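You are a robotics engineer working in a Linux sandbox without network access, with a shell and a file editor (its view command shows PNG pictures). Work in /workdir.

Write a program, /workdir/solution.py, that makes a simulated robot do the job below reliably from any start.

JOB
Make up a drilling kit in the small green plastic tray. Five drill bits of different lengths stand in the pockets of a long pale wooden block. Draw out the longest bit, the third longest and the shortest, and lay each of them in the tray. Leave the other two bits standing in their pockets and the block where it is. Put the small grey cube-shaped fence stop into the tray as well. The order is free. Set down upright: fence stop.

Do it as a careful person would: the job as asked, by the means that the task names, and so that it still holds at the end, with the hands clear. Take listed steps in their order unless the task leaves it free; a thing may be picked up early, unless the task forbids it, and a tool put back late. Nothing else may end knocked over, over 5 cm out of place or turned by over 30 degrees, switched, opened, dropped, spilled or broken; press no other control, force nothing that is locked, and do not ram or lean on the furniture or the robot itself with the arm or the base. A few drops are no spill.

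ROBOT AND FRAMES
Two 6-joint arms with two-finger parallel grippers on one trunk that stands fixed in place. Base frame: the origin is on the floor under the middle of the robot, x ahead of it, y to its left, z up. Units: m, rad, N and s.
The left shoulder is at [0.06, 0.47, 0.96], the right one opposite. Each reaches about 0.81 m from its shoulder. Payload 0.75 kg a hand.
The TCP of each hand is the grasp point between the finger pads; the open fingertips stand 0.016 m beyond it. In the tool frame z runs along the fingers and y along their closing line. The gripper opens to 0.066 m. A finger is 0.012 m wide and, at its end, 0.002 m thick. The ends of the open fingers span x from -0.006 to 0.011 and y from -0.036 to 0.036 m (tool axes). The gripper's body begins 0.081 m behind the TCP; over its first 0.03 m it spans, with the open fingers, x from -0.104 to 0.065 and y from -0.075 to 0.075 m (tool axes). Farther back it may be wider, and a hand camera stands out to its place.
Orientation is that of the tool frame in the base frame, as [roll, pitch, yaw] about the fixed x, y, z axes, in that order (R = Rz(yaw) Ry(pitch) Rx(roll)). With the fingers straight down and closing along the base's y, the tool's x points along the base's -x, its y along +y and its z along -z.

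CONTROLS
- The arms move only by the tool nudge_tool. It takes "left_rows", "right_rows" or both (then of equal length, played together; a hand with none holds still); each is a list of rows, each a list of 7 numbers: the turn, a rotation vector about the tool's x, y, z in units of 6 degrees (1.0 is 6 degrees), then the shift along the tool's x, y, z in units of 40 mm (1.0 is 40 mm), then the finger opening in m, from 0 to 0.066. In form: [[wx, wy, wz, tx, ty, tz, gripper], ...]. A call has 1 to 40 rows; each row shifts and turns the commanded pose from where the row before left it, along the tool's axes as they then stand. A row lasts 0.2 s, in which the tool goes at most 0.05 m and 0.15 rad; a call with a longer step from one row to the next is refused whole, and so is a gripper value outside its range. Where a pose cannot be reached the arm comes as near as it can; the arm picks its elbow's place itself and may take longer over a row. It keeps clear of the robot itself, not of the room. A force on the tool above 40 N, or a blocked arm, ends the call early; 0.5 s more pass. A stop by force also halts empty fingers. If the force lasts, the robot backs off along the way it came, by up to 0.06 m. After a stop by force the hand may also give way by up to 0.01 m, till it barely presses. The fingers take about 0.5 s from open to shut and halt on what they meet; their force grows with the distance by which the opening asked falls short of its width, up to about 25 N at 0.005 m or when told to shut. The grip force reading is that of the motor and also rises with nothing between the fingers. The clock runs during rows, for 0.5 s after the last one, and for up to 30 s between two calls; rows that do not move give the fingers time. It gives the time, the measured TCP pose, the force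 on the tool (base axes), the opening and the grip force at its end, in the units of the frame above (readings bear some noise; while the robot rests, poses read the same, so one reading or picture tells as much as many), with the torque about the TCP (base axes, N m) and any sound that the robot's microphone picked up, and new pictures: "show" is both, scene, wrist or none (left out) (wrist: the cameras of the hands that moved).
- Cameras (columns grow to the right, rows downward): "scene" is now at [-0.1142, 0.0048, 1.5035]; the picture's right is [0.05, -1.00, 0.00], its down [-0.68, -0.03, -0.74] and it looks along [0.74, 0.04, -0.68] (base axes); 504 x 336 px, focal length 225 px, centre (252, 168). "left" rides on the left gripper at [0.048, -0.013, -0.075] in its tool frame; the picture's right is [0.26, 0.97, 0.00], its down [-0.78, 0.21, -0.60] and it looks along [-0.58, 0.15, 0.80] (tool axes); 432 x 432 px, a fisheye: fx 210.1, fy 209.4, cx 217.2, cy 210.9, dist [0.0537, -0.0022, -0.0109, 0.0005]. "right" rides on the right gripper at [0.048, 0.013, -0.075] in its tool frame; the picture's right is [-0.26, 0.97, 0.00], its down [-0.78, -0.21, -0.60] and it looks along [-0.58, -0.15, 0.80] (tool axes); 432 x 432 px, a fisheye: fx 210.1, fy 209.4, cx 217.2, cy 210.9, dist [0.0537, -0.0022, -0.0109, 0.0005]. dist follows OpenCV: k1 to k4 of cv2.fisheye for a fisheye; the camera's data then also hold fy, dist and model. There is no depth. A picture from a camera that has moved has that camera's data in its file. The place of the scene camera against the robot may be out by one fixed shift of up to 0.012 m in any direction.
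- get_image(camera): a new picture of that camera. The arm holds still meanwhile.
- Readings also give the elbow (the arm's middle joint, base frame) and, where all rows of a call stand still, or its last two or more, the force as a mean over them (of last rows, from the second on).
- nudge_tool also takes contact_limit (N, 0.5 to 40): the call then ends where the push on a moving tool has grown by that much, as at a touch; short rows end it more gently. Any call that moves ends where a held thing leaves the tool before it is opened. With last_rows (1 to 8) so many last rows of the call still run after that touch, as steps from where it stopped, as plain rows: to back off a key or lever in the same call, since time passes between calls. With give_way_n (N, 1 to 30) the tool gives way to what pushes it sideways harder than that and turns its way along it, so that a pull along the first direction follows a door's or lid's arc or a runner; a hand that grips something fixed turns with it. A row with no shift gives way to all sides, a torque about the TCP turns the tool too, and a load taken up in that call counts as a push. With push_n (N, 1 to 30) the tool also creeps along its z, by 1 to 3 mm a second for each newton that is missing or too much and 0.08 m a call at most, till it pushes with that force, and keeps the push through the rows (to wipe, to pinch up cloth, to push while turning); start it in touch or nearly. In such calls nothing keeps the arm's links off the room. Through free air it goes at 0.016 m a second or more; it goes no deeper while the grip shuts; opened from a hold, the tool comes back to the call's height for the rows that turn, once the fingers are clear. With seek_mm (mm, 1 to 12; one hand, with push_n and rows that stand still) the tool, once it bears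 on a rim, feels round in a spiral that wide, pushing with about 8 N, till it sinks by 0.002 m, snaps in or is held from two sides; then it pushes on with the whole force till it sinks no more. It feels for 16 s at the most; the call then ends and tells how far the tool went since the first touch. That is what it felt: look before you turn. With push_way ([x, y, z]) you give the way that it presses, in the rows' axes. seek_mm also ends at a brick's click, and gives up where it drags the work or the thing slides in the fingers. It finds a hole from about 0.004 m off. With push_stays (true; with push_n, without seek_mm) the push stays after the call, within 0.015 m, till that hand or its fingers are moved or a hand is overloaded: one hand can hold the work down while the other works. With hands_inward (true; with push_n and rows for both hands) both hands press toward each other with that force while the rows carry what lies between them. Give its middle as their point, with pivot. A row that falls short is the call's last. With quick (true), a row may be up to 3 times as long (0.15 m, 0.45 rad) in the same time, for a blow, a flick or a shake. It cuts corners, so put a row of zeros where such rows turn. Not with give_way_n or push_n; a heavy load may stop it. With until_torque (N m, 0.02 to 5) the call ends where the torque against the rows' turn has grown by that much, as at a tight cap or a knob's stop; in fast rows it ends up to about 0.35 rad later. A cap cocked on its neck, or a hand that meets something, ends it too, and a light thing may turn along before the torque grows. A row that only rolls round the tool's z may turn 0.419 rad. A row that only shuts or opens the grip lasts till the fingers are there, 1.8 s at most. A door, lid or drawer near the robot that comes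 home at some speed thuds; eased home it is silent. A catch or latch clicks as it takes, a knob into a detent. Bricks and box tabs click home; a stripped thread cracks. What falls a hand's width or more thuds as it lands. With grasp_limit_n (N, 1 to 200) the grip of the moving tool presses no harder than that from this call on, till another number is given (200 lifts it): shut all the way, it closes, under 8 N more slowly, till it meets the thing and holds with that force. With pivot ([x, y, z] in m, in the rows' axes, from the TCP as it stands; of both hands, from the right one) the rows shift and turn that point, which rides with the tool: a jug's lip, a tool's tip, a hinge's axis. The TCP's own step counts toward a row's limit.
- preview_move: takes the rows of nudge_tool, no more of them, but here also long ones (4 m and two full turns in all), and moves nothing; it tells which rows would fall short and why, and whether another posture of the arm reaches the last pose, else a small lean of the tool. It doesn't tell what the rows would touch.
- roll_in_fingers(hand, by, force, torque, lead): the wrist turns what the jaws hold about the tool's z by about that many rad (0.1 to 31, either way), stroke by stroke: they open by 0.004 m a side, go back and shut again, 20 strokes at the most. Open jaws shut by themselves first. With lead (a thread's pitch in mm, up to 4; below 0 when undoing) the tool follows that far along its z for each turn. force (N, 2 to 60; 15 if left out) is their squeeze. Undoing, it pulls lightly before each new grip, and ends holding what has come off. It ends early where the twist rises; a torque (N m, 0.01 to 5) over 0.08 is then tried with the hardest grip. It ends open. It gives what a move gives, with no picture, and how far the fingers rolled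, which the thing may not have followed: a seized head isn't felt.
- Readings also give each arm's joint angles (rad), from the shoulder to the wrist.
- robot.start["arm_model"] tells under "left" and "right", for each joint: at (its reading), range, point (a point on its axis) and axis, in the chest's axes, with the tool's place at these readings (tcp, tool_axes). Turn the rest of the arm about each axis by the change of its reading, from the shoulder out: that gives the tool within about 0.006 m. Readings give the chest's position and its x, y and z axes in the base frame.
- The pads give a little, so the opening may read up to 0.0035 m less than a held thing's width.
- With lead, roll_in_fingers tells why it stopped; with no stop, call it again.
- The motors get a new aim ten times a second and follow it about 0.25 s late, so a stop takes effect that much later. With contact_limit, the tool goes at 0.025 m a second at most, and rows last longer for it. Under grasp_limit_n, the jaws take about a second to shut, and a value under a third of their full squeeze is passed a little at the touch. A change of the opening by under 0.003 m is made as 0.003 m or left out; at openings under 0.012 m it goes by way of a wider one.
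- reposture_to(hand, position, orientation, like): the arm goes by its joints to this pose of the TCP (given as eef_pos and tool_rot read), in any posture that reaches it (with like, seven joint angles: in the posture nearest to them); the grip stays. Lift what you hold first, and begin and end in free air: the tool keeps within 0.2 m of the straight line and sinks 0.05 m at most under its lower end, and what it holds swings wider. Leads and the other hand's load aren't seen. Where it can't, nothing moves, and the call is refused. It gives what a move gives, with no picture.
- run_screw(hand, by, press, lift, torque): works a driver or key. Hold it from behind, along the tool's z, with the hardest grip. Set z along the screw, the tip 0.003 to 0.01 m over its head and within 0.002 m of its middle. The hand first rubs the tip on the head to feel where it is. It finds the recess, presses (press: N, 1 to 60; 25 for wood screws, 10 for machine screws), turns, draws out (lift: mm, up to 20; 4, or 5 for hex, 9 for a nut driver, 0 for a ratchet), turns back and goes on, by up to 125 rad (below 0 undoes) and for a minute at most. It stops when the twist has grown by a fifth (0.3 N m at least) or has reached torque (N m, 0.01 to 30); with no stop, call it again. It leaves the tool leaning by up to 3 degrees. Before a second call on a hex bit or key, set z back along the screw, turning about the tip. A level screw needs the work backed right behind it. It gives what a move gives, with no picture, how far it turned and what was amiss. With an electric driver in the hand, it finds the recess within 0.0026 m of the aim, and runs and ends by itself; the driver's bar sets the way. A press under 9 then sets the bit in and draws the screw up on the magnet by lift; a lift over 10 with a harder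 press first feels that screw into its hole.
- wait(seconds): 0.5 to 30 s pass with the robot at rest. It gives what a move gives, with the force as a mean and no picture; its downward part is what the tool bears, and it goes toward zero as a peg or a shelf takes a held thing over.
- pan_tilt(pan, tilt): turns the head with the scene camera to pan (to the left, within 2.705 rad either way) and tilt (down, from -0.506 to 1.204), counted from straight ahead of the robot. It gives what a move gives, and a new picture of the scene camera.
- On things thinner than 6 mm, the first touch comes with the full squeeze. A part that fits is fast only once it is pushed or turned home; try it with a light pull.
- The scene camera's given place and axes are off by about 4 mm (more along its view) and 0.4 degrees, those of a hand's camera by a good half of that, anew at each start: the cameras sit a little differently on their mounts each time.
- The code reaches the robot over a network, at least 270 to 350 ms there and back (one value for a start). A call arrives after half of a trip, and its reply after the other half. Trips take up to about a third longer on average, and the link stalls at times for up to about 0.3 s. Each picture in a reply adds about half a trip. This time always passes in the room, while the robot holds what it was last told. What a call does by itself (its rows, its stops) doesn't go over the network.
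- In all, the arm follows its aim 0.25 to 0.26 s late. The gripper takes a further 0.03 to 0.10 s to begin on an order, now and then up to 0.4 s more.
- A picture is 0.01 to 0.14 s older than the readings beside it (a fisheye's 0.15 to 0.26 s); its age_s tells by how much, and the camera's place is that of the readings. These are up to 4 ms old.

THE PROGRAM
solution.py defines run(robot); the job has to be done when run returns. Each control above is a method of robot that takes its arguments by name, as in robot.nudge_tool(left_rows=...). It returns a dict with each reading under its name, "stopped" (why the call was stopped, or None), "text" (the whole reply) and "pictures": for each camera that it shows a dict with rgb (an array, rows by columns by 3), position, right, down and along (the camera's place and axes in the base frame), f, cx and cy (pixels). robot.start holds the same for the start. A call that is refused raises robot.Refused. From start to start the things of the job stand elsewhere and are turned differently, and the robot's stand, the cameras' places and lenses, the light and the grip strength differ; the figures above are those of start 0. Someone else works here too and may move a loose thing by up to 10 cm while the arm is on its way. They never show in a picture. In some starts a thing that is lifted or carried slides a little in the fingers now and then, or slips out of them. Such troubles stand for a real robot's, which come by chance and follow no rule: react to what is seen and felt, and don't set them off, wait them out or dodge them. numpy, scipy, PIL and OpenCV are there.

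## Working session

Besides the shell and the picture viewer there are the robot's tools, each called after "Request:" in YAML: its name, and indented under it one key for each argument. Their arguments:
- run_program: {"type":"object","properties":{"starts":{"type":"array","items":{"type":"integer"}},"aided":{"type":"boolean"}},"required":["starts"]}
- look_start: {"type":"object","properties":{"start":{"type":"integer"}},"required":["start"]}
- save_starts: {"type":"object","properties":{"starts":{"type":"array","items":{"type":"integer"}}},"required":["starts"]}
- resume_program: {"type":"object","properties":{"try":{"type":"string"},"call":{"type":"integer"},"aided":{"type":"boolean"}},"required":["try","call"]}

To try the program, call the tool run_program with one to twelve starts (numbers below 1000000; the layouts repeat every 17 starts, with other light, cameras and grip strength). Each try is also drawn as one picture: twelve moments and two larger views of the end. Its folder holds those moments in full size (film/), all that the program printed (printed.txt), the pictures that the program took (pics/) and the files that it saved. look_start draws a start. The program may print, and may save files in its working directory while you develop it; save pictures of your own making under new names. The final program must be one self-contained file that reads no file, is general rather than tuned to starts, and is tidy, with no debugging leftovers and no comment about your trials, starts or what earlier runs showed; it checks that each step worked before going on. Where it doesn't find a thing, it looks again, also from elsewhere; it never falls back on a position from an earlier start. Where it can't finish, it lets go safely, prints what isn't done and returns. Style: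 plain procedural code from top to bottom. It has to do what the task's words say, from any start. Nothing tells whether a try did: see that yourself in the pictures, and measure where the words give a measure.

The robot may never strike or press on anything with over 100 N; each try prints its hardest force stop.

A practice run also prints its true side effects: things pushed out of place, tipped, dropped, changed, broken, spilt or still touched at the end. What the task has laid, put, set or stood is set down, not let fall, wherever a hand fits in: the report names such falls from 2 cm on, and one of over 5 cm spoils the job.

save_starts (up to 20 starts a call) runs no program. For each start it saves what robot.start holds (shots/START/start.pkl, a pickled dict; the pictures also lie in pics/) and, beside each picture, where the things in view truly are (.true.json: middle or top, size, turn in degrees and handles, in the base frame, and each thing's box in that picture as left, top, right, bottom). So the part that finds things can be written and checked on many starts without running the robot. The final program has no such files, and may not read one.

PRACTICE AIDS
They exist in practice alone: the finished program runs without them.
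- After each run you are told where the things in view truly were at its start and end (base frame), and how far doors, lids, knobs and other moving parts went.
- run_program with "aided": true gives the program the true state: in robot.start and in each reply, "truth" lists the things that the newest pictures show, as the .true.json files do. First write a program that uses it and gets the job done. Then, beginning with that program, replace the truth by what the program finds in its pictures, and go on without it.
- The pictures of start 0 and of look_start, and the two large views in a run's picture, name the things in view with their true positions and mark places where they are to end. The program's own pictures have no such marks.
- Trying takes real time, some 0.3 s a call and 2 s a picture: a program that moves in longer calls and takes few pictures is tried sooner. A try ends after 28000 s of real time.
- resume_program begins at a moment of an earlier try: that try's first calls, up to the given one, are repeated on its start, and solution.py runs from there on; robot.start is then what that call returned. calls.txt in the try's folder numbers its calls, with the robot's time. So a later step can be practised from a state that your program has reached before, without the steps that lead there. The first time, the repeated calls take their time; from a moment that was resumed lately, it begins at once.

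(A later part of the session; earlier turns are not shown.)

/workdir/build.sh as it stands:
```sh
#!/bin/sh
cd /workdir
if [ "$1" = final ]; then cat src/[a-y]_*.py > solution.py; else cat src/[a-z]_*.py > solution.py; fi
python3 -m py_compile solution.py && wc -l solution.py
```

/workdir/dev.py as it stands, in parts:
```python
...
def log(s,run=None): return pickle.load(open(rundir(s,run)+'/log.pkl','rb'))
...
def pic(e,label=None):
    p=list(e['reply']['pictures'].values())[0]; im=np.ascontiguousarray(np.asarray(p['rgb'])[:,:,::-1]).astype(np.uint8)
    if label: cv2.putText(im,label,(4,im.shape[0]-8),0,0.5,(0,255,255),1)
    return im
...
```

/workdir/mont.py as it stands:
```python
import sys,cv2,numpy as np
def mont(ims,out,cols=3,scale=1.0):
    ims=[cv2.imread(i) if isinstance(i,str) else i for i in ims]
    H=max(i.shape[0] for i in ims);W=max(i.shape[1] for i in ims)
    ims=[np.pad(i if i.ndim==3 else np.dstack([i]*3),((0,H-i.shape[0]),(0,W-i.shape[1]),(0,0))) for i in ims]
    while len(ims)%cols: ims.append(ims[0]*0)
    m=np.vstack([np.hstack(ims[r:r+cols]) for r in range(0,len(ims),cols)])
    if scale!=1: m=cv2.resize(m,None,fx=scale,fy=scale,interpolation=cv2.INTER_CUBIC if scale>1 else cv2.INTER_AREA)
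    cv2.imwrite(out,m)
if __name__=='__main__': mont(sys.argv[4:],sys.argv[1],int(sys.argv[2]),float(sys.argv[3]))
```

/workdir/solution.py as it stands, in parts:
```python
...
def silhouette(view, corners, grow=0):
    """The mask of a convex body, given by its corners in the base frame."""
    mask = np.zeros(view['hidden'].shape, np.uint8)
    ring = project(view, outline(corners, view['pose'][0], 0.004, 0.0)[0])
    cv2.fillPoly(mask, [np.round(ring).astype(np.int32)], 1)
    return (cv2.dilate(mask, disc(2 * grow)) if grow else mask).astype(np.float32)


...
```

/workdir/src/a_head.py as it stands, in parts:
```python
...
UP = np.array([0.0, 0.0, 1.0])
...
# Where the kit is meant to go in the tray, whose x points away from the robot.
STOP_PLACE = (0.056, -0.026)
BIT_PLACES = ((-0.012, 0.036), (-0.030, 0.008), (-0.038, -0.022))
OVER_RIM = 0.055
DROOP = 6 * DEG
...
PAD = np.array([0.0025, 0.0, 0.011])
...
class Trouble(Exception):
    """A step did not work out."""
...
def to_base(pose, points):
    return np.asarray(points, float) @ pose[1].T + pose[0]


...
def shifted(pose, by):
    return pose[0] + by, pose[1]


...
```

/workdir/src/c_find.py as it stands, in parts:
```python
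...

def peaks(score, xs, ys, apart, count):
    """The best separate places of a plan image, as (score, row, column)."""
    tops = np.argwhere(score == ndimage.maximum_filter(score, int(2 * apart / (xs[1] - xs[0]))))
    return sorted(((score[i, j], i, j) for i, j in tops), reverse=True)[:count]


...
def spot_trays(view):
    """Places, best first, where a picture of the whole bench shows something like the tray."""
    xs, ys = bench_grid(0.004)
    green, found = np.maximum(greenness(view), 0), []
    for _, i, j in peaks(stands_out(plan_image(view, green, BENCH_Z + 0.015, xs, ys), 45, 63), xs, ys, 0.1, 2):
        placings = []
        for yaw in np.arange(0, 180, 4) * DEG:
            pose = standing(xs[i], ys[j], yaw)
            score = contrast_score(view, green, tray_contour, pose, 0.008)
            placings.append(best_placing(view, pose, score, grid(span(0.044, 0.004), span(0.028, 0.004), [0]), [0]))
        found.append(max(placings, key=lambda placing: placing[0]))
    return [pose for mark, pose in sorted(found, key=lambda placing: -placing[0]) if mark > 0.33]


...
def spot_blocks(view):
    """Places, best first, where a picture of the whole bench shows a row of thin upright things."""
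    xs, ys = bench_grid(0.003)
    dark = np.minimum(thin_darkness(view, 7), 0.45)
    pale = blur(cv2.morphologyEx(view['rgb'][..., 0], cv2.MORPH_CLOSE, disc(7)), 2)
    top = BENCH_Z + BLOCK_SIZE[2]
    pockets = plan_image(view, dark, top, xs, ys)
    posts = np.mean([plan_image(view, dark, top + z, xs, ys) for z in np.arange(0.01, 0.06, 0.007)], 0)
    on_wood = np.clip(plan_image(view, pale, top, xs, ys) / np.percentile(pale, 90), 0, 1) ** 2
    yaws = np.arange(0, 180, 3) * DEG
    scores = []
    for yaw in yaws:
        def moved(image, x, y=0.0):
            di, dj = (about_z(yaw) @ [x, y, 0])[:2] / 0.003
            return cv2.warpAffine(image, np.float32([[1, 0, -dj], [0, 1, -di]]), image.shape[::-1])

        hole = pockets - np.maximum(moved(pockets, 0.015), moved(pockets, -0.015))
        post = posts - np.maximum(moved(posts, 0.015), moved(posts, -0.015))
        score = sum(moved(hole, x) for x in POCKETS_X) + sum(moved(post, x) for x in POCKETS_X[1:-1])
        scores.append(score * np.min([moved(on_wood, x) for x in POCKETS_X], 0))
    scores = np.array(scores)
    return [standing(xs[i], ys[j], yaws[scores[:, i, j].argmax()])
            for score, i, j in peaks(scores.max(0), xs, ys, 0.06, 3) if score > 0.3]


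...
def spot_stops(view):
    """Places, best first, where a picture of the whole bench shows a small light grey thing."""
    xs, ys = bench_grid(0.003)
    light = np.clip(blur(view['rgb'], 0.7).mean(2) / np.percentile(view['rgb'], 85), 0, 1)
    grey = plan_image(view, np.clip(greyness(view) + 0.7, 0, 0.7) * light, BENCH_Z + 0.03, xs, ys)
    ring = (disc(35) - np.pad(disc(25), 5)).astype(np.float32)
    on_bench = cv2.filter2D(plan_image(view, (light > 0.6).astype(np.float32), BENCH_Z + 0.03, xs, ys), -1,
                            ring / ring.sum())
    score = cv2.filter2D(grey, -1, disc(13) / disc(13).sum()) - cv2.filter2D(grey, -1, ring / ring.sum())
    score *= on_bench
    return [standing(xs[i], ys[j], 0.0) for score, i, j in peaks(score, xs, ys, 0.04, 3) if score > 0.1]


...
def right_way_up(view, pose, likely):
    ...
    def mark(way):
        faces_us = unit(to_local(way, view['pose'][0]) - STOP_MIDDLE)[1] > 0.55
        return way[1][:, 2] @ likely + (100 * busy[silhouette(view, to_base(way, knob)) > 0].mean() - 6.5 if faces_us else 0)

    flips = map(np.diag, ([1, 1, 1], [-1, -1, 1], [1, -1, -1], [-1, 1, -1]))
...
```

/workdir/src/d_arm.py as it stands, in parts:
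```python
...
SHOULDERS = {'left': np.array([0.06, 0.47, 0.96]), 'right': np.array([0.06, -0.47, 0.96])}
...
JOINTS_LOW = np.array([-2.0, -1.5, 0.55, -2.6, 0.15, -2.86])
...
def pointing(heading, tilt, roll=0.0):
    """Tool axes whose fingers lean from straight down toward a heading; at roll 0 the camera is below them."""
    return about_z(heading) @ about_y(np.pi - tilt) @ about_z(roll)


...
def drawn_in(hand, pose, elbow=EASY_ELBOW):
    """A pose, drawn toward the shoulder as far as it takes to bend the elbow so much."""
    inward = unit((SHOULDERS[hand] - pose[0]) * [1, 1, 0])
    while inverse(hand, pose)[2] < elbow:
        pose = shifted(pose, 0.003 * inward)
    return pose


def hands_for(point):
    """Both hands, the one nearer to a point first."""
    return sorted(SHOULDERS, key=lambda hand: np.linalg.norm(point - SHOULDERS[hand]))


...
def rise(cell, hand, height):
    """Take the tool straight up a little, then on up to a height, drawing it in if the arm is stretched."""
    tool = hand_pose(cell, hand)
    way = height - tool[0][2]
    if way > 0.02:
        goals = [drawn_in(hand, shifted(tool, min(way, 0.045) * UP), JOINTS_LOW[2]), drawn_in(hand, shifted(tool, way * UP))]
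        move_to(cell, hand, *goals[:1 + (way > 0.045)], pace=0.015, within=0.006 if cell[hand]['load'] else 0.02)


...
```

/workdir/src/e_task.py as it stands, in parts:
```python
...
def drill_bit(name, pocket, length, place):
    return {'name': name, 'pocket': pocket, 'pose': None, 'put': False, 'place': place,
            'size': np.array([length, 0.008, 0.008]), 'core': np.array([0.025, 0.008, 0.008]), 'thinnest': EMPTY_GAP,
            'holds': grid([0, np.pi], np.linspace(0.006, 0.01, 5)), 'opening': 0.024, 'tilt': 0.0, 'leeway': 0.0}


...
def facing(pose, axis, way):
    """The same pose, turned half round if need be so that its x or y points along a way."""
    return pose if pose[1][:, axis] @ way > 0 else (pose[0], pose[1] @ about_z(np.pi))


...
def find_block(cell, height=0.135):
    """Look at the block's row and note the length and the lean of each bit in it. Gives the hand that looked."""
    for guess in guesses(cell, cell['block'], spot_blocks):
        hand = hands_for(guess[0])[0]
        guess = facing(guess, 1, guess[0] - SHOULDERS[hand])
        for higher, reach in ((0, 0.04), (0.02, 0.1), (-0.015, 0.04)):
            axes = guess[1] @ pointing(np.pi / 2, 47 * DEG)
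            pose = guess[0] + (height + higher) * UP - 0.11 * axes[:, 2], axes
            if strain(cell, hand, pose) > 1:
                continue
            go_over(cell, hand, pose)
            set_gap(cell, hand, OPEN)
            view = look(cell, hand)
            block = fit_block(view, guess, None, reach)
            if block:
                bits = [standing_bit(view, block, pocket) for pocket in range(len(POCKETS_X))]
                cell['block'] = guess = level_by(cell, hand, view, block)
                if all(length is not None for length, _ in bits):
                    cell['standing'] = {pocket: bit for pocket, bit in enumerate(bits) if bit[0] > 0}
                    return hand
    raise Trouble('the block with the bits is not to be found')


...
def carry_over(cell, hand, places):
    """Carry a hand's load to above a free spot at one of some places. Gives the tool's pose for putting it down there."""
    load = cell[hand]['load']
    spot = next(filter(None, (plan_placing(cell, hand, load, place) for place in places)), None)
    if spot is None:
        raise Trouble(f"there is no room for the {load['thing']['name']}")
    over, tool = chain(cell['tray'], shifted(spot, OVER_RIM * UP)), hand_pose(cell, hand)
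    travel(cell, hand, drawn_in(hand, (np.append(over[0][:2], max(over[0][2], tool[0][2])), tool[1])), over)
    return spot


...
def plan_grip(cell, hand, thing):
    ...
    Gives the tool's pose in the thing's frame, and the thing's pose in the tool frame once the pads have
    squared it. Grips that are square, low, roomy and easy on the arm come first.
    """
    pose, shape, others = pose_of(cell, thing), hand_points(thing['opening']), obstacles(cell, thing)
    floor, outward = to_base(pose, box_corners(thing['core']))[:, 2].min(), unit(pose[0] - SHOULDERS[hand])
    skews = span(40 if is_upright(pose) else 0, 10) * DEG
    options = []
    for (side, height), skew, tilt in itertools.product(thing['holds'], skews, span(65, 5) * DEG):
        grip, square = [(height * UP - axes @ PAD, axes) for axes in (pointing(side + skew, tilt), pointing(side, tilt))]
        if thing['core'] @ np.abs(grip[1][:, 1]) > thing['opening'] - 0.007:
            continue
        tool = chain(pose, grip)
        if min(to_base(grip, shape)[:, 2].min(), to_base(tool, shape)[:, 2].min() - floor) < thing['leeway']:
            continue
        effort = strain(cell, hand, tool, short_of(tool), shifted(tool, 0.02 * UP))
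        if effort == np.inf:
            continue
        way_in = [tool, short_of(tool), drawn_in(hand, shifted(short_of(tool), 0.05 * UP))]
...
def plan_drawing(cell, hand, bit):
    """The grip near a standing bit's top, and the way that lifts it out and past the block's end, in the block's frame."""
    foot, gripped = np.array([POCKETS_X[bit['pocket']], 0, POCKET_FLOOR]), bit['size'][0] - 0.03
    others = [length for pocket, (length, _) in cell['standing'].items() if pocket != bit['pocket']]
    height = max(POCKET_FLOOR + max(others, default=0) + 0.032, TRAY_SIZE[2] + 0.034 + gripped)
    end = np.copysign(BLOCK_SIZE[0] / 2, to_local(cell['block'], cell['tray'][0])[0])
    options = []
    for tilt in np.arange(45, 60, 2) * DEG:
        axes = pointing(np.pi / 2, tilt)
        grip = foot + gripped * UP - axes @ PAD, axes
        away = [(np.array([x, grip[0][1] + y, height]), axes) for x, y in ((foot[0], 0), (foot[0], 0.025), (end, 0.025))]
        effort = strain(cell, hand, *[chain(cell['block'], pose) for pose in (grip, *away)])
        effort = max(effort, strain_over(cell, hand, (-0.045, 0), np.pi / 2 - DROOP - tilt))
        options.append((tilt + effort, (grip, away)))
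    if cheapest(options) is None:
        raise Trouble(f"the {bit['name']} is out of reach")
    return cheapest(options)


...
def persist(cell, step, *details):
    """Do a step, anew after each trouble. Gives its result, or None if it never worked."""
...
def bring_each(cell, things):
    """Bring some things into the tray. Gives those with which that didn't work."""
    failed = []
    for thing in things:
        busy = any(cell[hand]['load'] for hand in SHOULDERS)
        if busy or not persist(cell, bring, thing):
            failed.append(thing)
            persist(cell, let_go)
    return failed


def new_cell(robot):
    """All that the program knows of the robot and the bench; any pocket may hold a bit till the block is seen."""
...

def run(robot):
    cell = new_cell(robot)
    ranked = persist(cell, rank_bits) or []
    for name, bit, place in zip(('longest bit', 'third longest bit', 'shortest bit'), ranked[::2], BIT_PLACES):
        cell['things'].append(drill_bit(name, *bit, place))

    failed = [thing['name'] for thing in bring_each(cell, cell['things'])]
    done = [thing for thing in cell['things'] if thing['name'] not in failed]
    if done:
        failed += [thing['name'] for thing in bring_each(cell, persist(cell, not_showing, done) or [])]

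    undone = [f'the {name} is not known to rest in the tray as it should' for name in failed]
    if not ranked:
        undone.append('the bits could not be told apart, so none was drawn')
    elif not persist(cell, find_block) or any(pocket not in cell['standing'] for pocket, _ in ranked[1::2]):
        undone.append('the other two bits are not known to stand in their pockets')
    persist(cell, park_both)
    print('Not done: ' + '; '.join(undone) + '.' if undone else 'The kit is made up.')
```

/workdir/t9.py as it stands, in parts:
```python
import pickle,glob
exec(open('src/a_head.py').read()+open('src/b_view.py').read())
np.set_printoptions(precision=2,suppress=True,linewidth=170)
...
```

View /workdir/runs/027_start135/film.png

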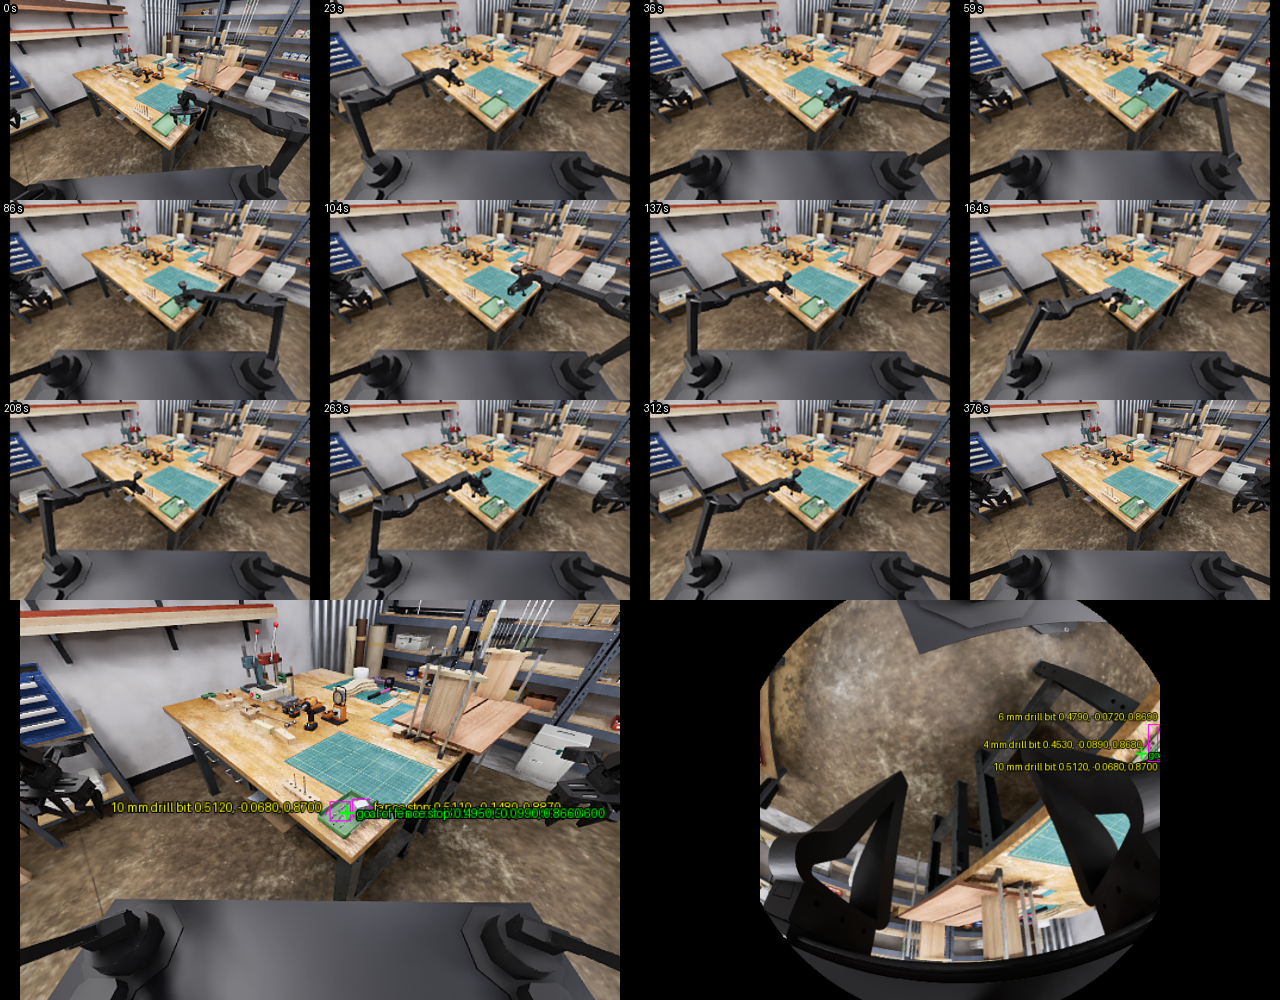

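```bash
cd /workdir && cat t69.py; cat dev.py; cat pics.py
```

```text
from dev import *
true={1:.084,2:.090,3:.096,4:.108,5:.120}; E=[]; first=[]; odd=[]
for d in sorted(sum([glob.glob(f'runs/{r}_start*') for r in sys.argv[1:]],[])):
    L=pickle.load(open(d+'/log.pkl','rb')); k=0
    for i,e in enumerate(L,1):
        b=[n[1] for n in e['notes'] if n[0]=='standing_bit']
        if len(b)==7:
            l=[x[0] for x in b]
            if any(x is None for x in l) or l[0] or l[6]: odd.append((d[5:],i,l)); continue
            err=[(l[p]-true[p])*1000 if l[p] else np.nan for p in true]; E.append(err)
            if k==0: first.append(err)
            if np.nanmax(np.abs(err))>3.5: odd.append((d[5:],i,np.round(err)))
            k+=1
E=np.array(E); F=np.array(first); print(len(E),np.nanmean(E,0),np.nanstd(E,0),np.nanmin(E,0),np.nanmax(E,0))
D=np.diff(F,axis=1); print('first looks',len(F),'error of differences',D.min(0),D.max(0)); print(odd)
import pickle,glob,time,json,sys,os
for f in sorted(glob.glob('/workdir/src/[a-y]_*.py')): exec(compile(open(f).read(),f,'exec'))
from mont import mont
np.set_printoptions(precision=1,suppress=True,linewidth=190)
def tool_of(r,h): return np.array(r[h+'_eef_pos']),Rotation.from_euler('xyz',r[h+'_tool_rot']).as_matrix()
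def truth(rs):
    T={}
    for r in rs:
        for t in r.get('truth',[]):
            if 'centre' in t: T[t['name']]=t
    return T
def tpose(t): return standing(t['centre'][0],t['centre'][1],t['yaw']*DEG)
def perr(p,q):
    if p is None: return 'None'
    w=turn_between(q[1],p[1])
    if abs(w[2])>np.pi/2: w=turn_between(q[1],p[1]@about_z(np.pi))
    return f'{(p[0]-q[0])*1000} {w/DEG}'
def canvas(v,k=2): return cv2.resize(np.clip(v['rgb'][:,:,::-1],0,255).astype(np.uint8),None,fx=k,fy=k,interpolation=cv2.INTER_CUBIC)
def dots(im,v,P,col=(0,0,255),k=2):
    for p in project(v,P): cv2.circle(im,tuple(((p+.5)*k).astype(int)),1,col,-1)
def rundir(s,run=None):
    return sorted(glob.glob(f'/workdir/runs/{run or "*"}_start{s}'))[-1]
def log(s,run=None): return pickle.load(open(rundir(s,run)+'/log.pkl','rb'))
def truth0(s):
    T=truth([{'truth':json.load(open(f))['things']} for f in glob.glob(f'/workdir/shots/{s%17}/pics/*.true.json')])
    b=standing(*(np.array(T['10 mm drill bit']['centre'][:2])+.0424),45*DEG)
    return {'tray':tpose(T['kit tray']),'block':b,'stop':tpose(T['fence stop'])}
class Replay:
    def __init__(s,r): s.r=r
    def __getattr__(s,n): return lambda **k: s.r
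def hand_of(e): return 'left' if 'left_rows' in e['args'] else 'right' if 'right_rows' in e['args'] else e['args'].get('hand')
def relook(e):
    import copy
    c=copy.deepcopy(e['cell']); c['robot']=Replay(e['reply']); c['reply']=e['reply']; h=hand_of(e)
    return c,h,look(c,h)
def pic(e,label=None):
    p=list(e['reply']['pictures'].values())[0]; im=np.ascontiguousarray(np.asarray(p['rgb'])[:,:,::-1]).astype(np.uint8)
    if label: cv2.putText(im,label,(4,im.shape[0]-8),0,0.5,(0,255,255),1)
    return im
def edges(size,n=25):
    c=box_corners(size); return np.vstack([np.linspace(a,b,n) for a,b in itertools.combinations(c,2) if (np.abs(a-b)>1e-9).sum()==1])
def show_contours(v,contours,pose,k=2,base=None):
    im=canvas(v,k) if base is None else base
    for image,least,contour in contours:
        P,Tn=contour(to_local(pose,v['pose'][0])); W=to_base(pose,P)
        f,n,w=match_edges(v,image,W,Tn@pose[1].T,2,least); px=project(v,W); e=((px-f)*n).sum(1); seen=is_seen(v,px)
        for p,ee,ww,s in zip(px,e,w,seen):
            if s: cv2.circle(im,tuple(((p+.5)*k).astype(int)),2,(255,0,0) if ww<=.2 else (0,0,255) if abs(ee)>=1.3 else (0,255,255),-1)
    return im
from dev import *
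s=int(sys.argv[1]); L=log(s,os.environ.get('RUN')); cols=int(sys.argv[2]); scale=float(sys.argv[3])
idx=[]
for a in sys.argv[4:]:
    if '-' in a: x,y=map(int,a.split('-')); idx+=range(x,min(y,len(L))+1)
    else: idx.append(int(a))
mont([pic(L[i-1],f"{i} {[w for w in L[i-1]['where'] if not w.startswith(('look:','see_'))][-1]}") for i in idx if L[i-1]['reply'].get('pictures')],'my/m.png',cols,scale)
```

```bash
cd /workdir && cat > t75.py <<'E'
from dev import *
ims=[]
for s in (144,152):
    L=log(s,'027')
    for i,e in enumerate(L[:17],1):
        b=[n[1] for n in e['notes'] if n[0]=='standing_bit']
        if len(b)==7:
            print(s,i,[round(x[0]*1000) if x[0] else x[0] for x in b])
            ims.append(pic(e,f'{s} {i}'))
mont(ims,'my/m.png',3,1.1)
E
python3 t75.py
```

```text
144 7 [0.0, 83, 91, 96, 108, 126, 0.0]
144 11 [0.0, 84, 91, 96, 108, 121, 0.0]
144 15 [0.0, 82, 89, 95, 108, 126, 0.0]
152 7 [0.0, 83, 90, 95, 108, 111, 0.0]
152 11 [0.0, 84, 90, 96, 108, 121, 0.0]
152 15 [0.0, 82, 89, 95, 108, 120, 0.0]
```

View /workdir/my/m.png

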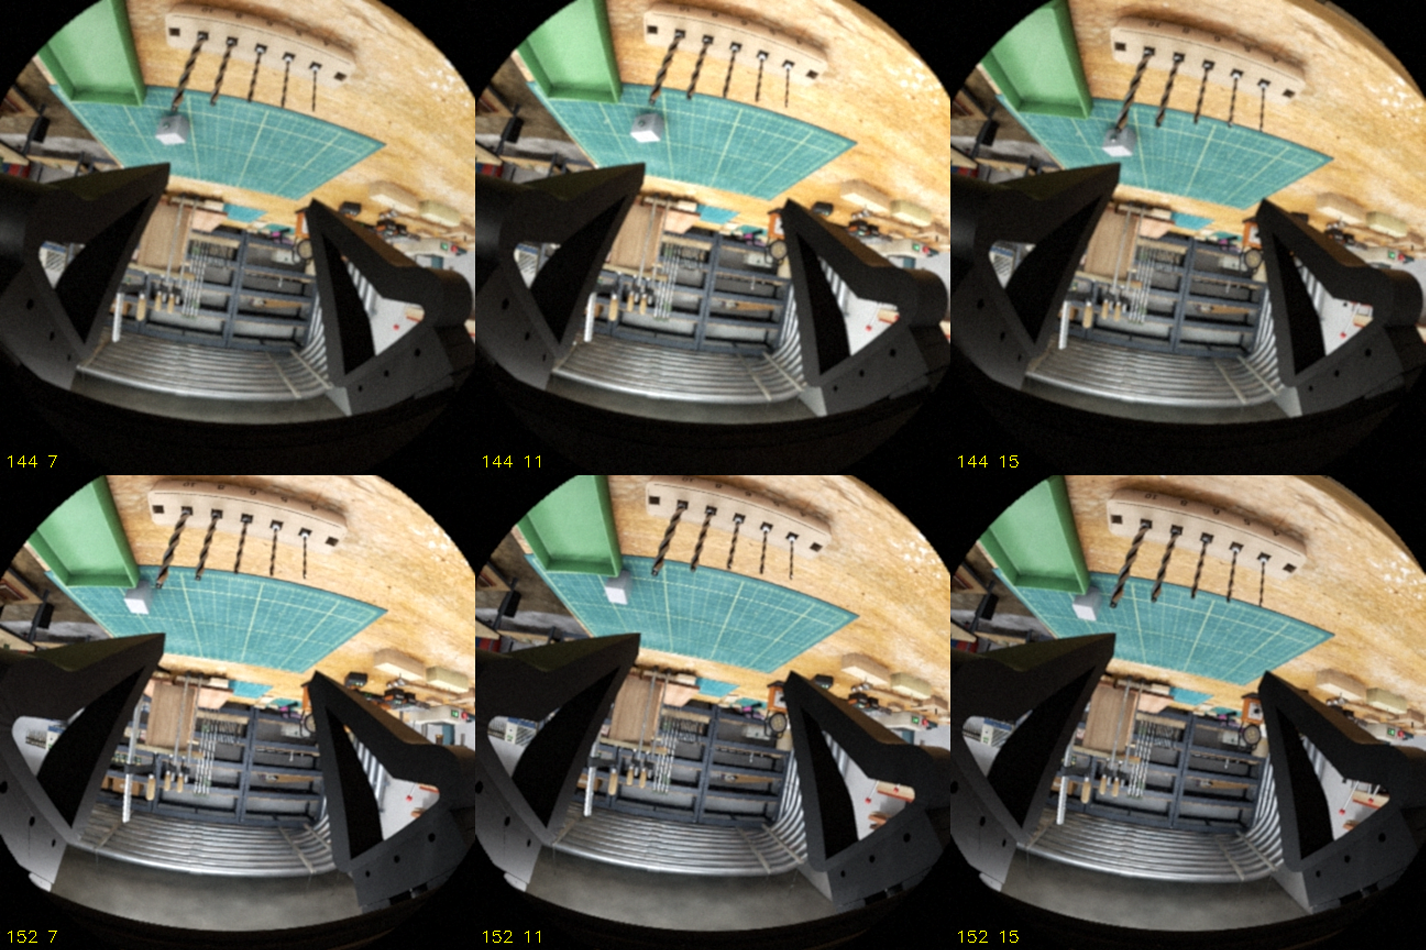

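```bash
cd /workdir && cp -r src old/src_v4b && python3 - <<'E'
p='src/e_task.py'; s=open(p).read()
old=s[s.index("def run(robot):"):]
new='''def run(robot):
    cell = new_cell(robot)
    persist(cell, find_block)

    # The stop goes first, as it may stand behind the bits and blur their tips.
    failed = bring_each(cell, cell['things'])

    ranked = persist(cell, rank_bits) or []
    bits = [drill_bit(name, *bit, place) for name, bit, place in zip(BIT_NAMES, ranked[::2], BIT_PLACES)]
    cell['things'] += bits
    failed += bring_each(cell, bits)

    # Later work may have shifted what was put in earlier.
    done = [thing for thing in cell['things'] if thing['name'] not in failed]
    if done:
        failed += bring_each(cell, persist(cell, not_showing, done) or [])

    undone = [f'the {name} is not known to rest in the tray as it should' for name in failed]
    if not ranked:
        undone.append('the bits could not be told apart, so none was drawn')
    elif not persist(cell, find_block) or any(pocket not in cell['standing'] for pocket, _ in ranked[1::2]):
        undone.append('the other two bits are not known to stand in their pockets')
    persist(cell, park_both)
    print('Not done: ' + '; '.join(undone) + '.' if undone else 'The kit is made up.')
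'''
s=s.replace(old,new)
s=s.replace('''    """Bring some things into the tray. Gives those with which that didn't work."""''','''    """Bring some things into the tray. Gives the names of those with which that didn't work."""''')
s=s.replace("            failed.append(thing)\n","            failed.append(thing['name'])\n")
s=s.replace('''        hand = hands_for(guess[0])[0]
        guess = facing(guess, 1, guess[0] - SHOULDERS[hand])
''','''        hand = hands_for(guess[0])[0]
        if cell[hand]['load']:
            raise Trouble(f'the {hand} hand is not free')
        guess = facing(guess, 1, guess[0] - SHOULDERS[hand])
''')
s=s.replace('''    """Carry a hand's load to above a free spot at one of some places. Gives the tool's pose for putting it down there."""''','''    """Carry a hand's load over a free spot at one of some places. Gives the tool's pose for putting it down there."""''')
s=s.replace('''    """The grip near a standing bit's top, and the way that lifts it out and past the block's end, in the block's frame."""''','''    """The grip near a standing bit's top and the way up and past the block's end, both in the block's frame."""''')
s=s.replace('''        grip, square = [(height * UP - axes @ PAD, axes) for axes in (pointing(side + skew, tilt), pointing(side, tilt))]
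''','''        grip, square = [shifted((-axes @ PAD, axes), height * UP)
                        for axes in (pointing(side + skew, tilt), pointing(side, tilt))]
''')
s=s.replace('''        away = [(np.array([x, grip[0][1] + y, height]), axes) for x, y in ((foot[0], 0), (foot[0], 0.025), (end, 0.025))]
''','''        away = [(np.array([x, grip[0][1] + y, height]), axes)
                for x, y in ((foot[0], 0), (foot[0], 0.025), (end, 0.025))]
''')
open(p,'w').write(s)
p='src/a_head.py'; s=open(p).read()
s=s.replace("STOP_PLACE = (0.056, -0.026)\n","STOP_PLACE = (0.056, -0.026)\nBIT_NAMES = ('longest bit', 'third longest bit', 'shortest bit')\n")
open(p,'w').write(s)
p='src/c_find.py'; s=open(p).read()
s=s.replace('''        return way[1][:, 2] @ likely + (100 * busy[silhouette(view, to_base(way, knob)) > 0].mean() - 6.5 if faces_us else 0)
''','''        shows = 100 * busy[silhouette(view, to_base(way, knob)) > 0].mean() - 6.5 if faces_us else 0
        return way[1][:, 2] @ likely + shows
''')
open(p,'w').write(s)
p='src/d_arm.py'; s=open(p).read()
s=s.replace('''        goals = [drawn_in(hand, shifted(tool, min(way, 0.045) * UP), JOINTS_LOW[2]), drawn_in(hand, shifted(tool, way * UP))]
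''','''        goals = [drawn_in(hand, shifted(tool, min(way, 0.045) * UP), JOINTS_LOW[2]),
                 drawn_in(hand, shifted(tool, way * UP))]
''')
open(p,'w').write(s)
E
./build.sh final; awk 'length>120{print FILENAME": "FNR": "length}' solution.py
python3 - <<'E'
import ast,re
s=open('/workdir/solution.py').read(); t=ast.parse(s)
names=[]
for n in t.body:
    if isinstance(n,(ast.FunctionDef,ast.ClassDef)): names.append(n.name)
    if isinstance(n,ast.Assign):
        for x in ast.walk(n.targets[0]):
            if isinstance(x,ast.Name): names.append(x.id)
used={}
for x in ast.walk(t):
    if isinstance(x,ast.Name) and isinstance(x.ctx,ast.Load): used[x.id]=used.get(x.id,0)+1
print('unused',[n for n in names if n not in used])
print('dups',[n for n in set(names) if names.count(n)>1])
# unused locals / args
for f in ast.walk(t):
    if isinstance(f,ast.FunctionDef):
        st={x.id for x in ast.walk(f) if isinstance(x,ast.Name) and isinstance(x.ctx,ast.Store)}|{a.arg for a in f.args.args}
        ld={x.id for x in ast.walk(f) if isinstance(x,ast.Name) and isinstance(x.ctx,ast.Load)}
        u=[v for v in st-ld if v!='_']
        if u: print(f.name,u)
E
python3 -m pyflakes solution.py 2>&1 | head -3
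```

```text
1522 solution.py
unused ['run']
dups []
peaks ['ys']
python3.13: No module named pyflakes
```

```bash
cd /workdir && python3 - <<'E'
p='src/c_find.py'; s=open(p).read()
s=s.replace('''def peaks(score, xs, ys, apart, count):
    """The best separate places of a plan image, as (score, row, column)."""
    tops = np.argwhere(score == ndimage.maximum_filter(score, int(2 * apart / (xs[1] - xs[0]))))
''','''def peaks(score, width, count):
    """The best places of a plan image, each the best in a window of some width, as (score, row, column)."""
    tops = np.argwhere(score == ndimage.maximum_filter(score, width))
''')
s=s.replace("45, 63), xs, ys, 0.1, 2):","45, 63), 49, 2):")
s=s.replace("peaks(scores.max(0), xs, ys, 0.06, 3)","peaks(scores.max(0), 39, 3)")
s=s.replace("peaks(score, xs, ys, 0.04, 3)","peaks(score, 26, 3)")
open(p,'w').write(s)
import numpy as np
for st,a in ((.004,.1),(.003,.06),(.003,.04)):
    xs=np.arange(.2,1,st); print(int(2*a/(xs[1]-xs[0])))
E
grep -n "peaks(" src/*.py; ./build.sh
```

```text
49
39
26
src/c_find.py:14:def peaks(score, width, count):
src/c_find.py:59:    for _, i, j in peaks(stands_out(plan_image(view, green, BENCH_Z + 0.015, xs, ys), 45, 63), 49, 2):
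src/c_find.py:110:            for score, i, j in peaks(scores.max(0), 39, 3) if score > 0.3]
src/c_find.py:199:    return [standing(xs[i], ys[j], 0.0) for score, i, j in peaks(score, 26, 3) if score > 0.1]
1572 solution.py
```

Request:
run_program:
  starts: [170,171,173,175,177,178,180,182,183,185]
  aided: true

```text
start 170: the program ran to its end; ended at 395 s after 176 calls; force stops 0; side effects: none; picture: runs/028_start170/film.png
truly, at the start (base frame, m): 10 mm drill bit middle [0.502, 0.05, 0.924], turned -135.0 degrees; kit tray top [0.424, -0.099, 0.866], turned -45.0 degrees; 6 mm drill bit middle [0.544, 0.092, 0.912], turned -135.0 degrees; 4 mm drill bit middle [0.587, 0.134, 0.906], turned -135.0 degrees; fence stop middle [0.711, -0.198, 0.884], turned 57.0 degrees; kit tray middle [0.424, -0.099, 0.877], turned -45.0 degrees; 8 mm drill bit middle [0.523, 0.071, 0.918], turned -135.0 degrees; drill bit block middle [0.544, 0.092, 0.872], turned -135.0 degrees; 5 mm drill bit middle [0.566, 0.113, 0.909], turned -135.0 degrees
truly, at the end (base frame, m): 10 mm drill bit middle [0.44, -0.067, 0.87], turned 50.0 degrees; kit tray top [0.424, -0.099, 0.866], turned -45.0 degrees; 6 mm drill bit middle [0.411, -0.075, 0.869], turned 51.0 degrees; 4 mm drill bit middle [0.385, -0.092, 0.868], turned 45.0 degrees; fence stop middle [0.45, -0.148, 0.887], turned 40.0 degrees
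The kit is made up.
calls 176 pictures 33

start 171: the program ran to its end; ended at 373 s after 170 calls; force stops 0; side effects: none; picture: runs/028_start171/film.png
truly, at the start (base frame, m): 10 mm drill bit middle [0.502, 0.05, 0.924], turned -135.0 degrees; kit tray top [0.424, -0.099, 0.866], turned -45.0 degrees; 6 mm drill bit middle [0.544, 0.092, 0.912], turned -135.0 degrees; 4 mm drill bit middle [0.587, 0.134, 0.906], turned -135.0 degrees; fence stop middle [0.555, -0.269, 0.884], turned 45.0 degrees; kit tray middle [0.424, -0.099, 0.877], turned -45.0 degrees; 8 mm drill bit middle [0.523, 0.071, 0.918], turned -135.0 degrees; drill bit block middle [0.544, 0.092, 0.872], turned -135.0 degrees; 5 mm drill bit middle [0.566, 0.113, 0.909], turned -135.0 degrees
truly, at the end (base frame, m): 10 mm drill bit middle [0.438, -0.068, 0.87], turned 49.0 degrees; kit tray top [0.424, -0.099, 0.866], turned -45.0 degrees; 6 mm drill bit middle [0.406, -0.076, 0.869], turned 45.0 degrees; 4 mm drill bit middle [0.388, -0.094, 0.869], turned 45.0 degrees; fence stop middle [0.449, -0.153, 0.888], turned 124.0 degrees
The kit is made up.
calls 170 pictures 33

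start 173: the program ran to its end; ended at 365 s after 156 calls; force stops 0; side effects: none; picture: runs/028_start173/film.png
truly, at the start (base frame, m): 10 mm drill bit middle [0.502, 0.12, 0.924], turned -135.0 degrees; kit tray top [0.424, -0.028, 0.866], turned -45.0 degrees; 6 mm drill bit middle [0.544, 0.163, 0.912], turned -135.0 degrees; 4 mm drill bit middle [0.587, 0.205, 0.906], turned -135.0 degrees; fence stop middle [0.53, -0.159, 0.884], turned -5.0 degrees; kit tray middle [0.424, -0.028, 0.877], turned -45.0 degrees; 8 mm drill bit middle [0.523, 0.142, 0.918], turned -135.0 degrees; drill bit block middle [0.544, 0.163, 0.872], turned -135.0 degrees; 5 mm drill bit middle [0.566, 0.184, 0.909], turned -135.0 degrees
truly, at the end (base frame, m): 10 mm drill bit middle [0.444, 0.005, 0.87], turned 51.0 degrees; kit tray top [0.424, -0.028, 0.866], turned -45.0 degrees; 6 mm drill bit middle [0.411, -0.001, 0.869], turned 51.0 degrees; 4 mm drill bit middle [0.383, -0.018, 0.868], turned 46.0 degrees; fence stop middle [0.448, -0.075, 0.887], turned 71.0 degrees
The kit is made up.
calls 156 pictures 33

start 175: the program ran to its end; ended at 381 s after 163 calls; force stops 0; side effects: none; picture: runs/028_start175/film.png
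truly, at the start (base frame, m): 10 mm drill bit middle [0.502, 0.05, 0.924], turned -135.0 degrees; kit tray top [0.424, -0.099, 0.866], turned -45.0 degrees; fence stop middle [0.583, -0.305, 0.884], turned -52.0 degrees; kit tray middle [0.424, -0.099, 0.877], turned -45.0 degrees; 8 mm drill bit middle [0.523, 0.071, 0.918], turned -135.0 degrees; drill bit block middle [0.544, 0.092, 0.872], turned -135.0 degrees
truly, at the end (base frame, m): 10 mm drill bit middle [0.44, -0.064, 0.87], turned 50.0 degrees; kit tray top [0.424, -0.099, 0.866], turned -45.0 degrees; 6 mm drill bit middle [0.409, -0.071, 0.869], turned 45.0 degrees; 4 mm drill bit middle [0.383, -0.09, 0.868], turned 46.0 degrees; fence stop middle [0.442, -0.147, 0.887], turned -70.0 degrees
The kit is made up.
calls 163 pictures 34

start 177: the program ran to its end; ended at 607 s after 270 calls; force stops 0; side effects: none; picture: runs/028_start177/film.png
truly, at the start (base frame, m): 10 mm drill bit middle [0.537, 0.085, 0.924], turned -135.0 degrees; kit tray top [0.46, -0.064, 0.866], turned -45.0 degrees; fence stop middle [0.608, -0.221, 0.884], turned -29.0 degrees; kit tray middle [0.459, -0.063, 0.877], turned -45.0 degrees; 8 mm drill bit middle [0.559, 0.106, 0.918], turned -135.0 degrees; drill bit block middle [0.58, 0.127, 0.872], turned -135.0 degrees
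truly, at the end (base frame, m): 10 mm drill bit middle [0.474, -0.032, 0.87], turned 50.0 degrees; kit tray top [0.46, -0.063, 0.866], turned -45.0 degrees; 6 mm drill bit middle [0.442, -0.042, 0.869], turned 45.0 degrees; 4 mm drill bit middle [0.422, -0.058, 0.869], turned 45.0 degrees; fence stop middle [0.479, -0.112, 0.887], turned -71.0 degrees
Trouble: the fence stop is no longer where it was.
The kit is made up.
calls 270 pictures 51

start 178: the program ran to its end; ended at 425 s after 187 calls; force stops 0; side effects: none; picture: runs/028_start178/film.png
truly, at the start (base frame, m): 10 mm drill bit middle [0.537, 0.014, 0.924], turned -135.0 degrees; kit tray top [0.46, -0.134, 0.866], turned -45.0 degrees; 6 mm drill bit middle [0.58, 0.057, 0.912], turned -135.0 degrees; 4 mm drill bit middle [0.622, 0.099, 0.906], turned -135.0 degrees; fence stop middle [0.658, -0.178, 0.884], turned -105.0 degrees; kit tray middle [0.459, -0.134, 0.877], turned -45.0 degrees; 8 mm drill bit middle [0.559, 0.035, 0.918], turned -135.0 degrees; drill bit block middle [0.58, 0.057, 0.872], turned -135.0 degrees; 5 mm drill bit middle [0.601, 0.078, 0.909], turned -135.0 degrees
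truly, at the end (base frame, m): 10 mm drill bit middle [0.474, -0.107, 0.87], turned 51.0 degrees; kit tray top [0.46, -0.134, 0.866], turned -45.0 degrees; 6 mm drill bit middle [0.437, -0.114, 0.869], turned 45.0 degrees; 4 mm drill bit middle [0.413, -0.129, 0.868], turned 44.0 degrees; fence stop middle [0.479, -0.185, 0.887], turned -70.0 degrees
call 30 STOPPED stopped in row 10 (right hand): the held thing left the tool; the commanded pose is now the measured one ['bring_each:1483', 'persist:1472', 'bring:1445', 'take:1439', 'pick_up:1346', 'rise:850', 'move_to:833', 'travel:826']
Trouble: the fence stop has slipped out of the fingers.
The kit is made up.
calls 187 pictures 35

start 180: the program ran to its end; ended at 1971 s after 582 calls; force stops 0; side effects: none; picture: runs/028_start180/film.png
truly, at the start (base frame, m): 10 mm drill bit middle [0.573, 0.05, 0.924], turned -135.0 degrees; kit tray top [0.495, -0.099, 0.866], turned -45.0 degrees; 6 mm drill bit middle [0.615, 0.092, 0.912], turned -135.0 degrees; 4 mm drill bit middle [0.658, 0.134, 0.906], turned -135.0 degrees; fence stop middle [0.593, -0.247, 0.884], turned -11.0 degrees; kit tray middle [0.495, -0.099, 0.877], turned -45.0 degrees; 8 mm drill bit middle [0.594, 0.071, 0.918], turned -135.0 degrees; drill bit block middle [0.615, 0.092, 0.872], turned -135.0 degrees; 5 mm drill bit middle [0.636, 0.113, 0.909], turned -135.0 degrees
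truly, at the end (base frame, m): 10 mm drill bit middle [0.509, -0.069, 0.87], turned 50.0 degrees; kit tray top [0.495, -0.099, 0.866], turned -45.0 degrees; 6 mm drill bit middle [0.477, -0.075, 0.869], turned 45.0 degrees; 4 mm drill bit middle [0.452, -0.088, 0.868], turned 46.0 degrees; fence stop middle [0.593, -0.247, 0.884], turned -11.0 degrees
Trouble: the fence stop is not to be found.
Trouble: the fence stop is not to be found.
Trouble: the fence stop is not to be found.
Trouble: the fence stop is not to be found.
Trouble: the fence stop is not to be found.
Trouble: the fence stop is not to be found.
Not done: the fence stop is not known to rest in the tray as it should.
calls 582 pictures 129

start 182: the program ran to its end; ended at 388 s after 167 calls; force stops 0; side effects: none; picture: runs/028_start182/film.png
truly, at the start (base frame, m): 10 mm drill bit middle [0.467, 0.014, 0.924], turned -135.0 degrees; kit tray top [0.389, -0.134, 0.866], turned -45.0 degrees; 6 mm drill bit middle [0.509, 0.057, 0.912], turned -135.0 degrees; 4 mm drill bit middle [0.552, 0.099, 0.906], turned -135.0 degrees; fence stop middle [0.67, -0.139, 0.884], turned 126.0 degrees; kit tray middle [0.389, -0.134, 0.877], turned -45.0 degrees; 8 mm drill bit middle [0.488, 0.035, 0.918], turned -135.0 degrees; 5 mm drill bit middle [0.53, 0.078, 0.909], turned -135.0 degrees; drill bit block middle [0.509, 0.057, 0.872], turned -135.0 degrees
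truly, at the end (base frame, m): 10 mm drill bit middle [0.406, -0.102, 0.87], turned 50.0 degrees; kit tray top [0.389, -0.134, 0.866], turned -45.0 degrees; 6 mm drill bit middle [0.372, -0.109, 0.869], turned 46.0 degrees; 4 mm drill bit middle [0.351, -0.127, 0.868], turned 45.0 degrees; fence stop middle [0.414, -0.182, 0.887], turned 120.0 degrees
The kit is made up.
calls 167 pictures 33

start 183: the program ran to its end; ended at 396 s after 180 calls; force stops 0; side effects: none; picture: runs/028_start183/film.png
truly, at the start (base frame, m): 10 mm drill bit middle [0.608, 0.085, 0.924], turned -135.0 degrees; kit tray top [0.53, -0.063, 0.866], turned -45.0 degrees; 6 mm drill bit middle [0.651, 0.127, 0.912], turned -135.0 degrees; 4 mm drill bit middle [0.693, 0.17, 0.906], turned -135.0 degrees; fence stop middle [0.66, -0.146, 0.884], turned 147.0 degrees; kit tray middle [0.53, -0.063, 0.877], turned -45.0 degrees; 8 mm drill bit middle [0.629, 0.106, 0.918], turned -135.0 degrees; drill bit block middle [0.651, 0.127, 0.872], turned -135.0 degrees; 5 mm drill bit middle [0.672, 0.149, 0.909], turned -135.0 degrees
truly, at the end (base frame, m): 10 mm drill bit middle [0.55, -0.029, 0.87], turned 60.0 degrees; kit tray top [0.53, -0.063, 0.866], turned -45.0 degrees; 6 mm drill bit middle [0.51, -0.04, 0.869], turned 55.0 degrees; 4 mm drill bit middle [0.483, -0.058, 0.868], turned 55.0 degrees; fence stop middle [0.544, -0.107, 0.887], turned 109.0 degrees
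The kit is made up.
calls 180 pictures 34

start 185: the program ran to its end; ended at 377 s after 168 calls; force stops 0; side effects: none; picture: runs/028_start185/film.png
truly, at the start (base frame, m): 10 mm drill bit middle [0.502, 0.12, 0.924], turned -135.0 degrees; kit tray top [0.424, -0.028, 0.866], turned -45.0 degrees; 4 mm drill bit middle [0.587, 0.205, 0.906], turned -135.0 degrees; fence stop middle [0.575, -0.131, 0.884], turned 154.0 degrees; kit tray middle [0.424, -0.028, 0.877], turned -45.0 degrees; 5 mm drill bit middle [0.566, 0.184, 0.909], turned -135.0 degrees; drill bit block middle [0.544, 0.163, 0.872], turned -135.0 degrees
truly, at the end (base frame, m): 10 mm drill bit middle [0.438, 0.002, 0.87], turned 49.0 degrees; kit tray top [0.424, -0.028, 0.866], turned -45.0 degrees; 6 mm drill bit middle [0.406, -0.009, 0.869], turned 44.0 degrees; 4 mm drill bit middle [0.382, -0.021, 0.868], turned 44.0 degrees; fence stop middle [0.447, -0.077, 0.887], turned 109.0 degrees
The kit is made up.
calls 168 pictures 33
```

```bash
cd /workdir && cat > t76.py <<'E'
from dev import *
s=int(sys.argv[1]); L=log(s,sys.argv[2]); a,b=int(sys.argv[3]),int(sys.argv[4]); ims=[]
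for i,e in enumerate(L,1):
    if a<=i<=b and e['reply'].get('pictures'):
        print(i,[w for w in e['where']][-4:],[(n[0],n[1] if n[0]=='refine' else (None if n[1] is None else 'ok')) for n in e['notes'] if n[0] in ('refine','fit_stop')][:14])
        ims.append(pic(e,str(i)))
mont(ims,'my/m.png',4,0.8)
E
python3 t76.py 180 028 1 50 | cut -c1-420
```

```text
3 ['persist:1472', 'find_block:1061', 'guesses:1021'] []
7 ['persist:1472', 'find_block:1073', 'look:893'] [('refine', (106, 0.85)), ('refine', (51, 1.0))]
9 ['pick_up:1318', 'find:1160', 'find_stop:1107', 'guesses:1021'] []
10 ['find_stop:1109', 'know_tray:1056', 'find_tray:1044', 'guesses:1021'] []
14 ['know_tray:1056', 'find_tray:1045', 'look_at:1039', 'look:893'] [('refine', (117, 0.94)), ('refine', (144, 0.62)), ('refine', (190, 0.81)), ('refine', (189, 0.8)), ('refine', (189, 0.81)), ('refine', (190, 0.81))]
19 ['find:1160', 'find_stop:1112', 'look_at:1039', 'look:893'] [('refine', (124, 1.0)), ('refine', (53, 0.25)), ('refine', (81, 0.43)), ('refine', (85, 0.45)), ('refine', (57, 0.3)), ('refine', (55, 0.26)), ('refine', (54, 0.25)), ('refine', (89, 0.42)), ('refine', (97, 0.46)), ('refine', (77, 0.41)), ('refine', (79, 0.43)), ('refine', (47, 0.22)), ('refine', (47, 0.22)), ('refine', (94, 0.44))]
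25 ['know_tray:1056', 'find_tray:1045', 'look_at:1039', 'look:893'] [('refine', (123, 0.99)), ('refine', (272, 0.98))]
30 ['find:1160', 'find_stop:1112', 'look_at:1039', 'look:893'] [('refine', (124, 1.0)), ('refine', (63, 0.3)), ('refine', (63, 0.3)), ('refine', (64, 0.3)), ('refine', (75, 0.35)), ('refine', (111, 0.52)), ('refine', (111, 0.52)), ('refine', (110, 0.52)), ('refine', (113, 0.53)), ('refine', (66, 0.31)), ('refine', (64, 0.3)), ('refine', (68, 0.32)), ('refine', (68, 0.32)), ('refine', (70, 0.33))]
33 ['pick_up:1318', 'find:1160', 'find_stop:1107', 'guesses:1021'] []
37 ['know_tray:1056', 'find_tray:1045', 'look_at:1039', 'look:893'] [('refine', (120, 0.97)), ('refine', (187, 0.83)), ('refine', (187, 0.83)), ('refine', (187, 0.83)), ('refine', (187, 0.83)), ('refine', (187, 0.83))]
42 ['find:1160', 'find_stop:1112', 'look_at:1039', 'look:893'] [('refine', (124, 1.0)), ('refine', (64, 0.3)), ('refine', (81, 0.43)), ('refine', (94, 0.5)), ('refine', (58, 0.31)), ('refine', (42, 0.2)), ('refine', (44, 0.21)), ('refine', (99, 0.47)), ('refine', (100, 0.47)), ('refine', (71, 0.38)), ('refine', (67, 0.36)), ('refine', (49, 0.23)), ('refine', (49, 0.23)), ('refine', (51, 0.24))]
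48 ['know_tray:1056', 'find_tray:1045', 'look_at:1039', 'look:893'] [('refine', (124, 1.0)), ('refine', (277, 0.97))]
```

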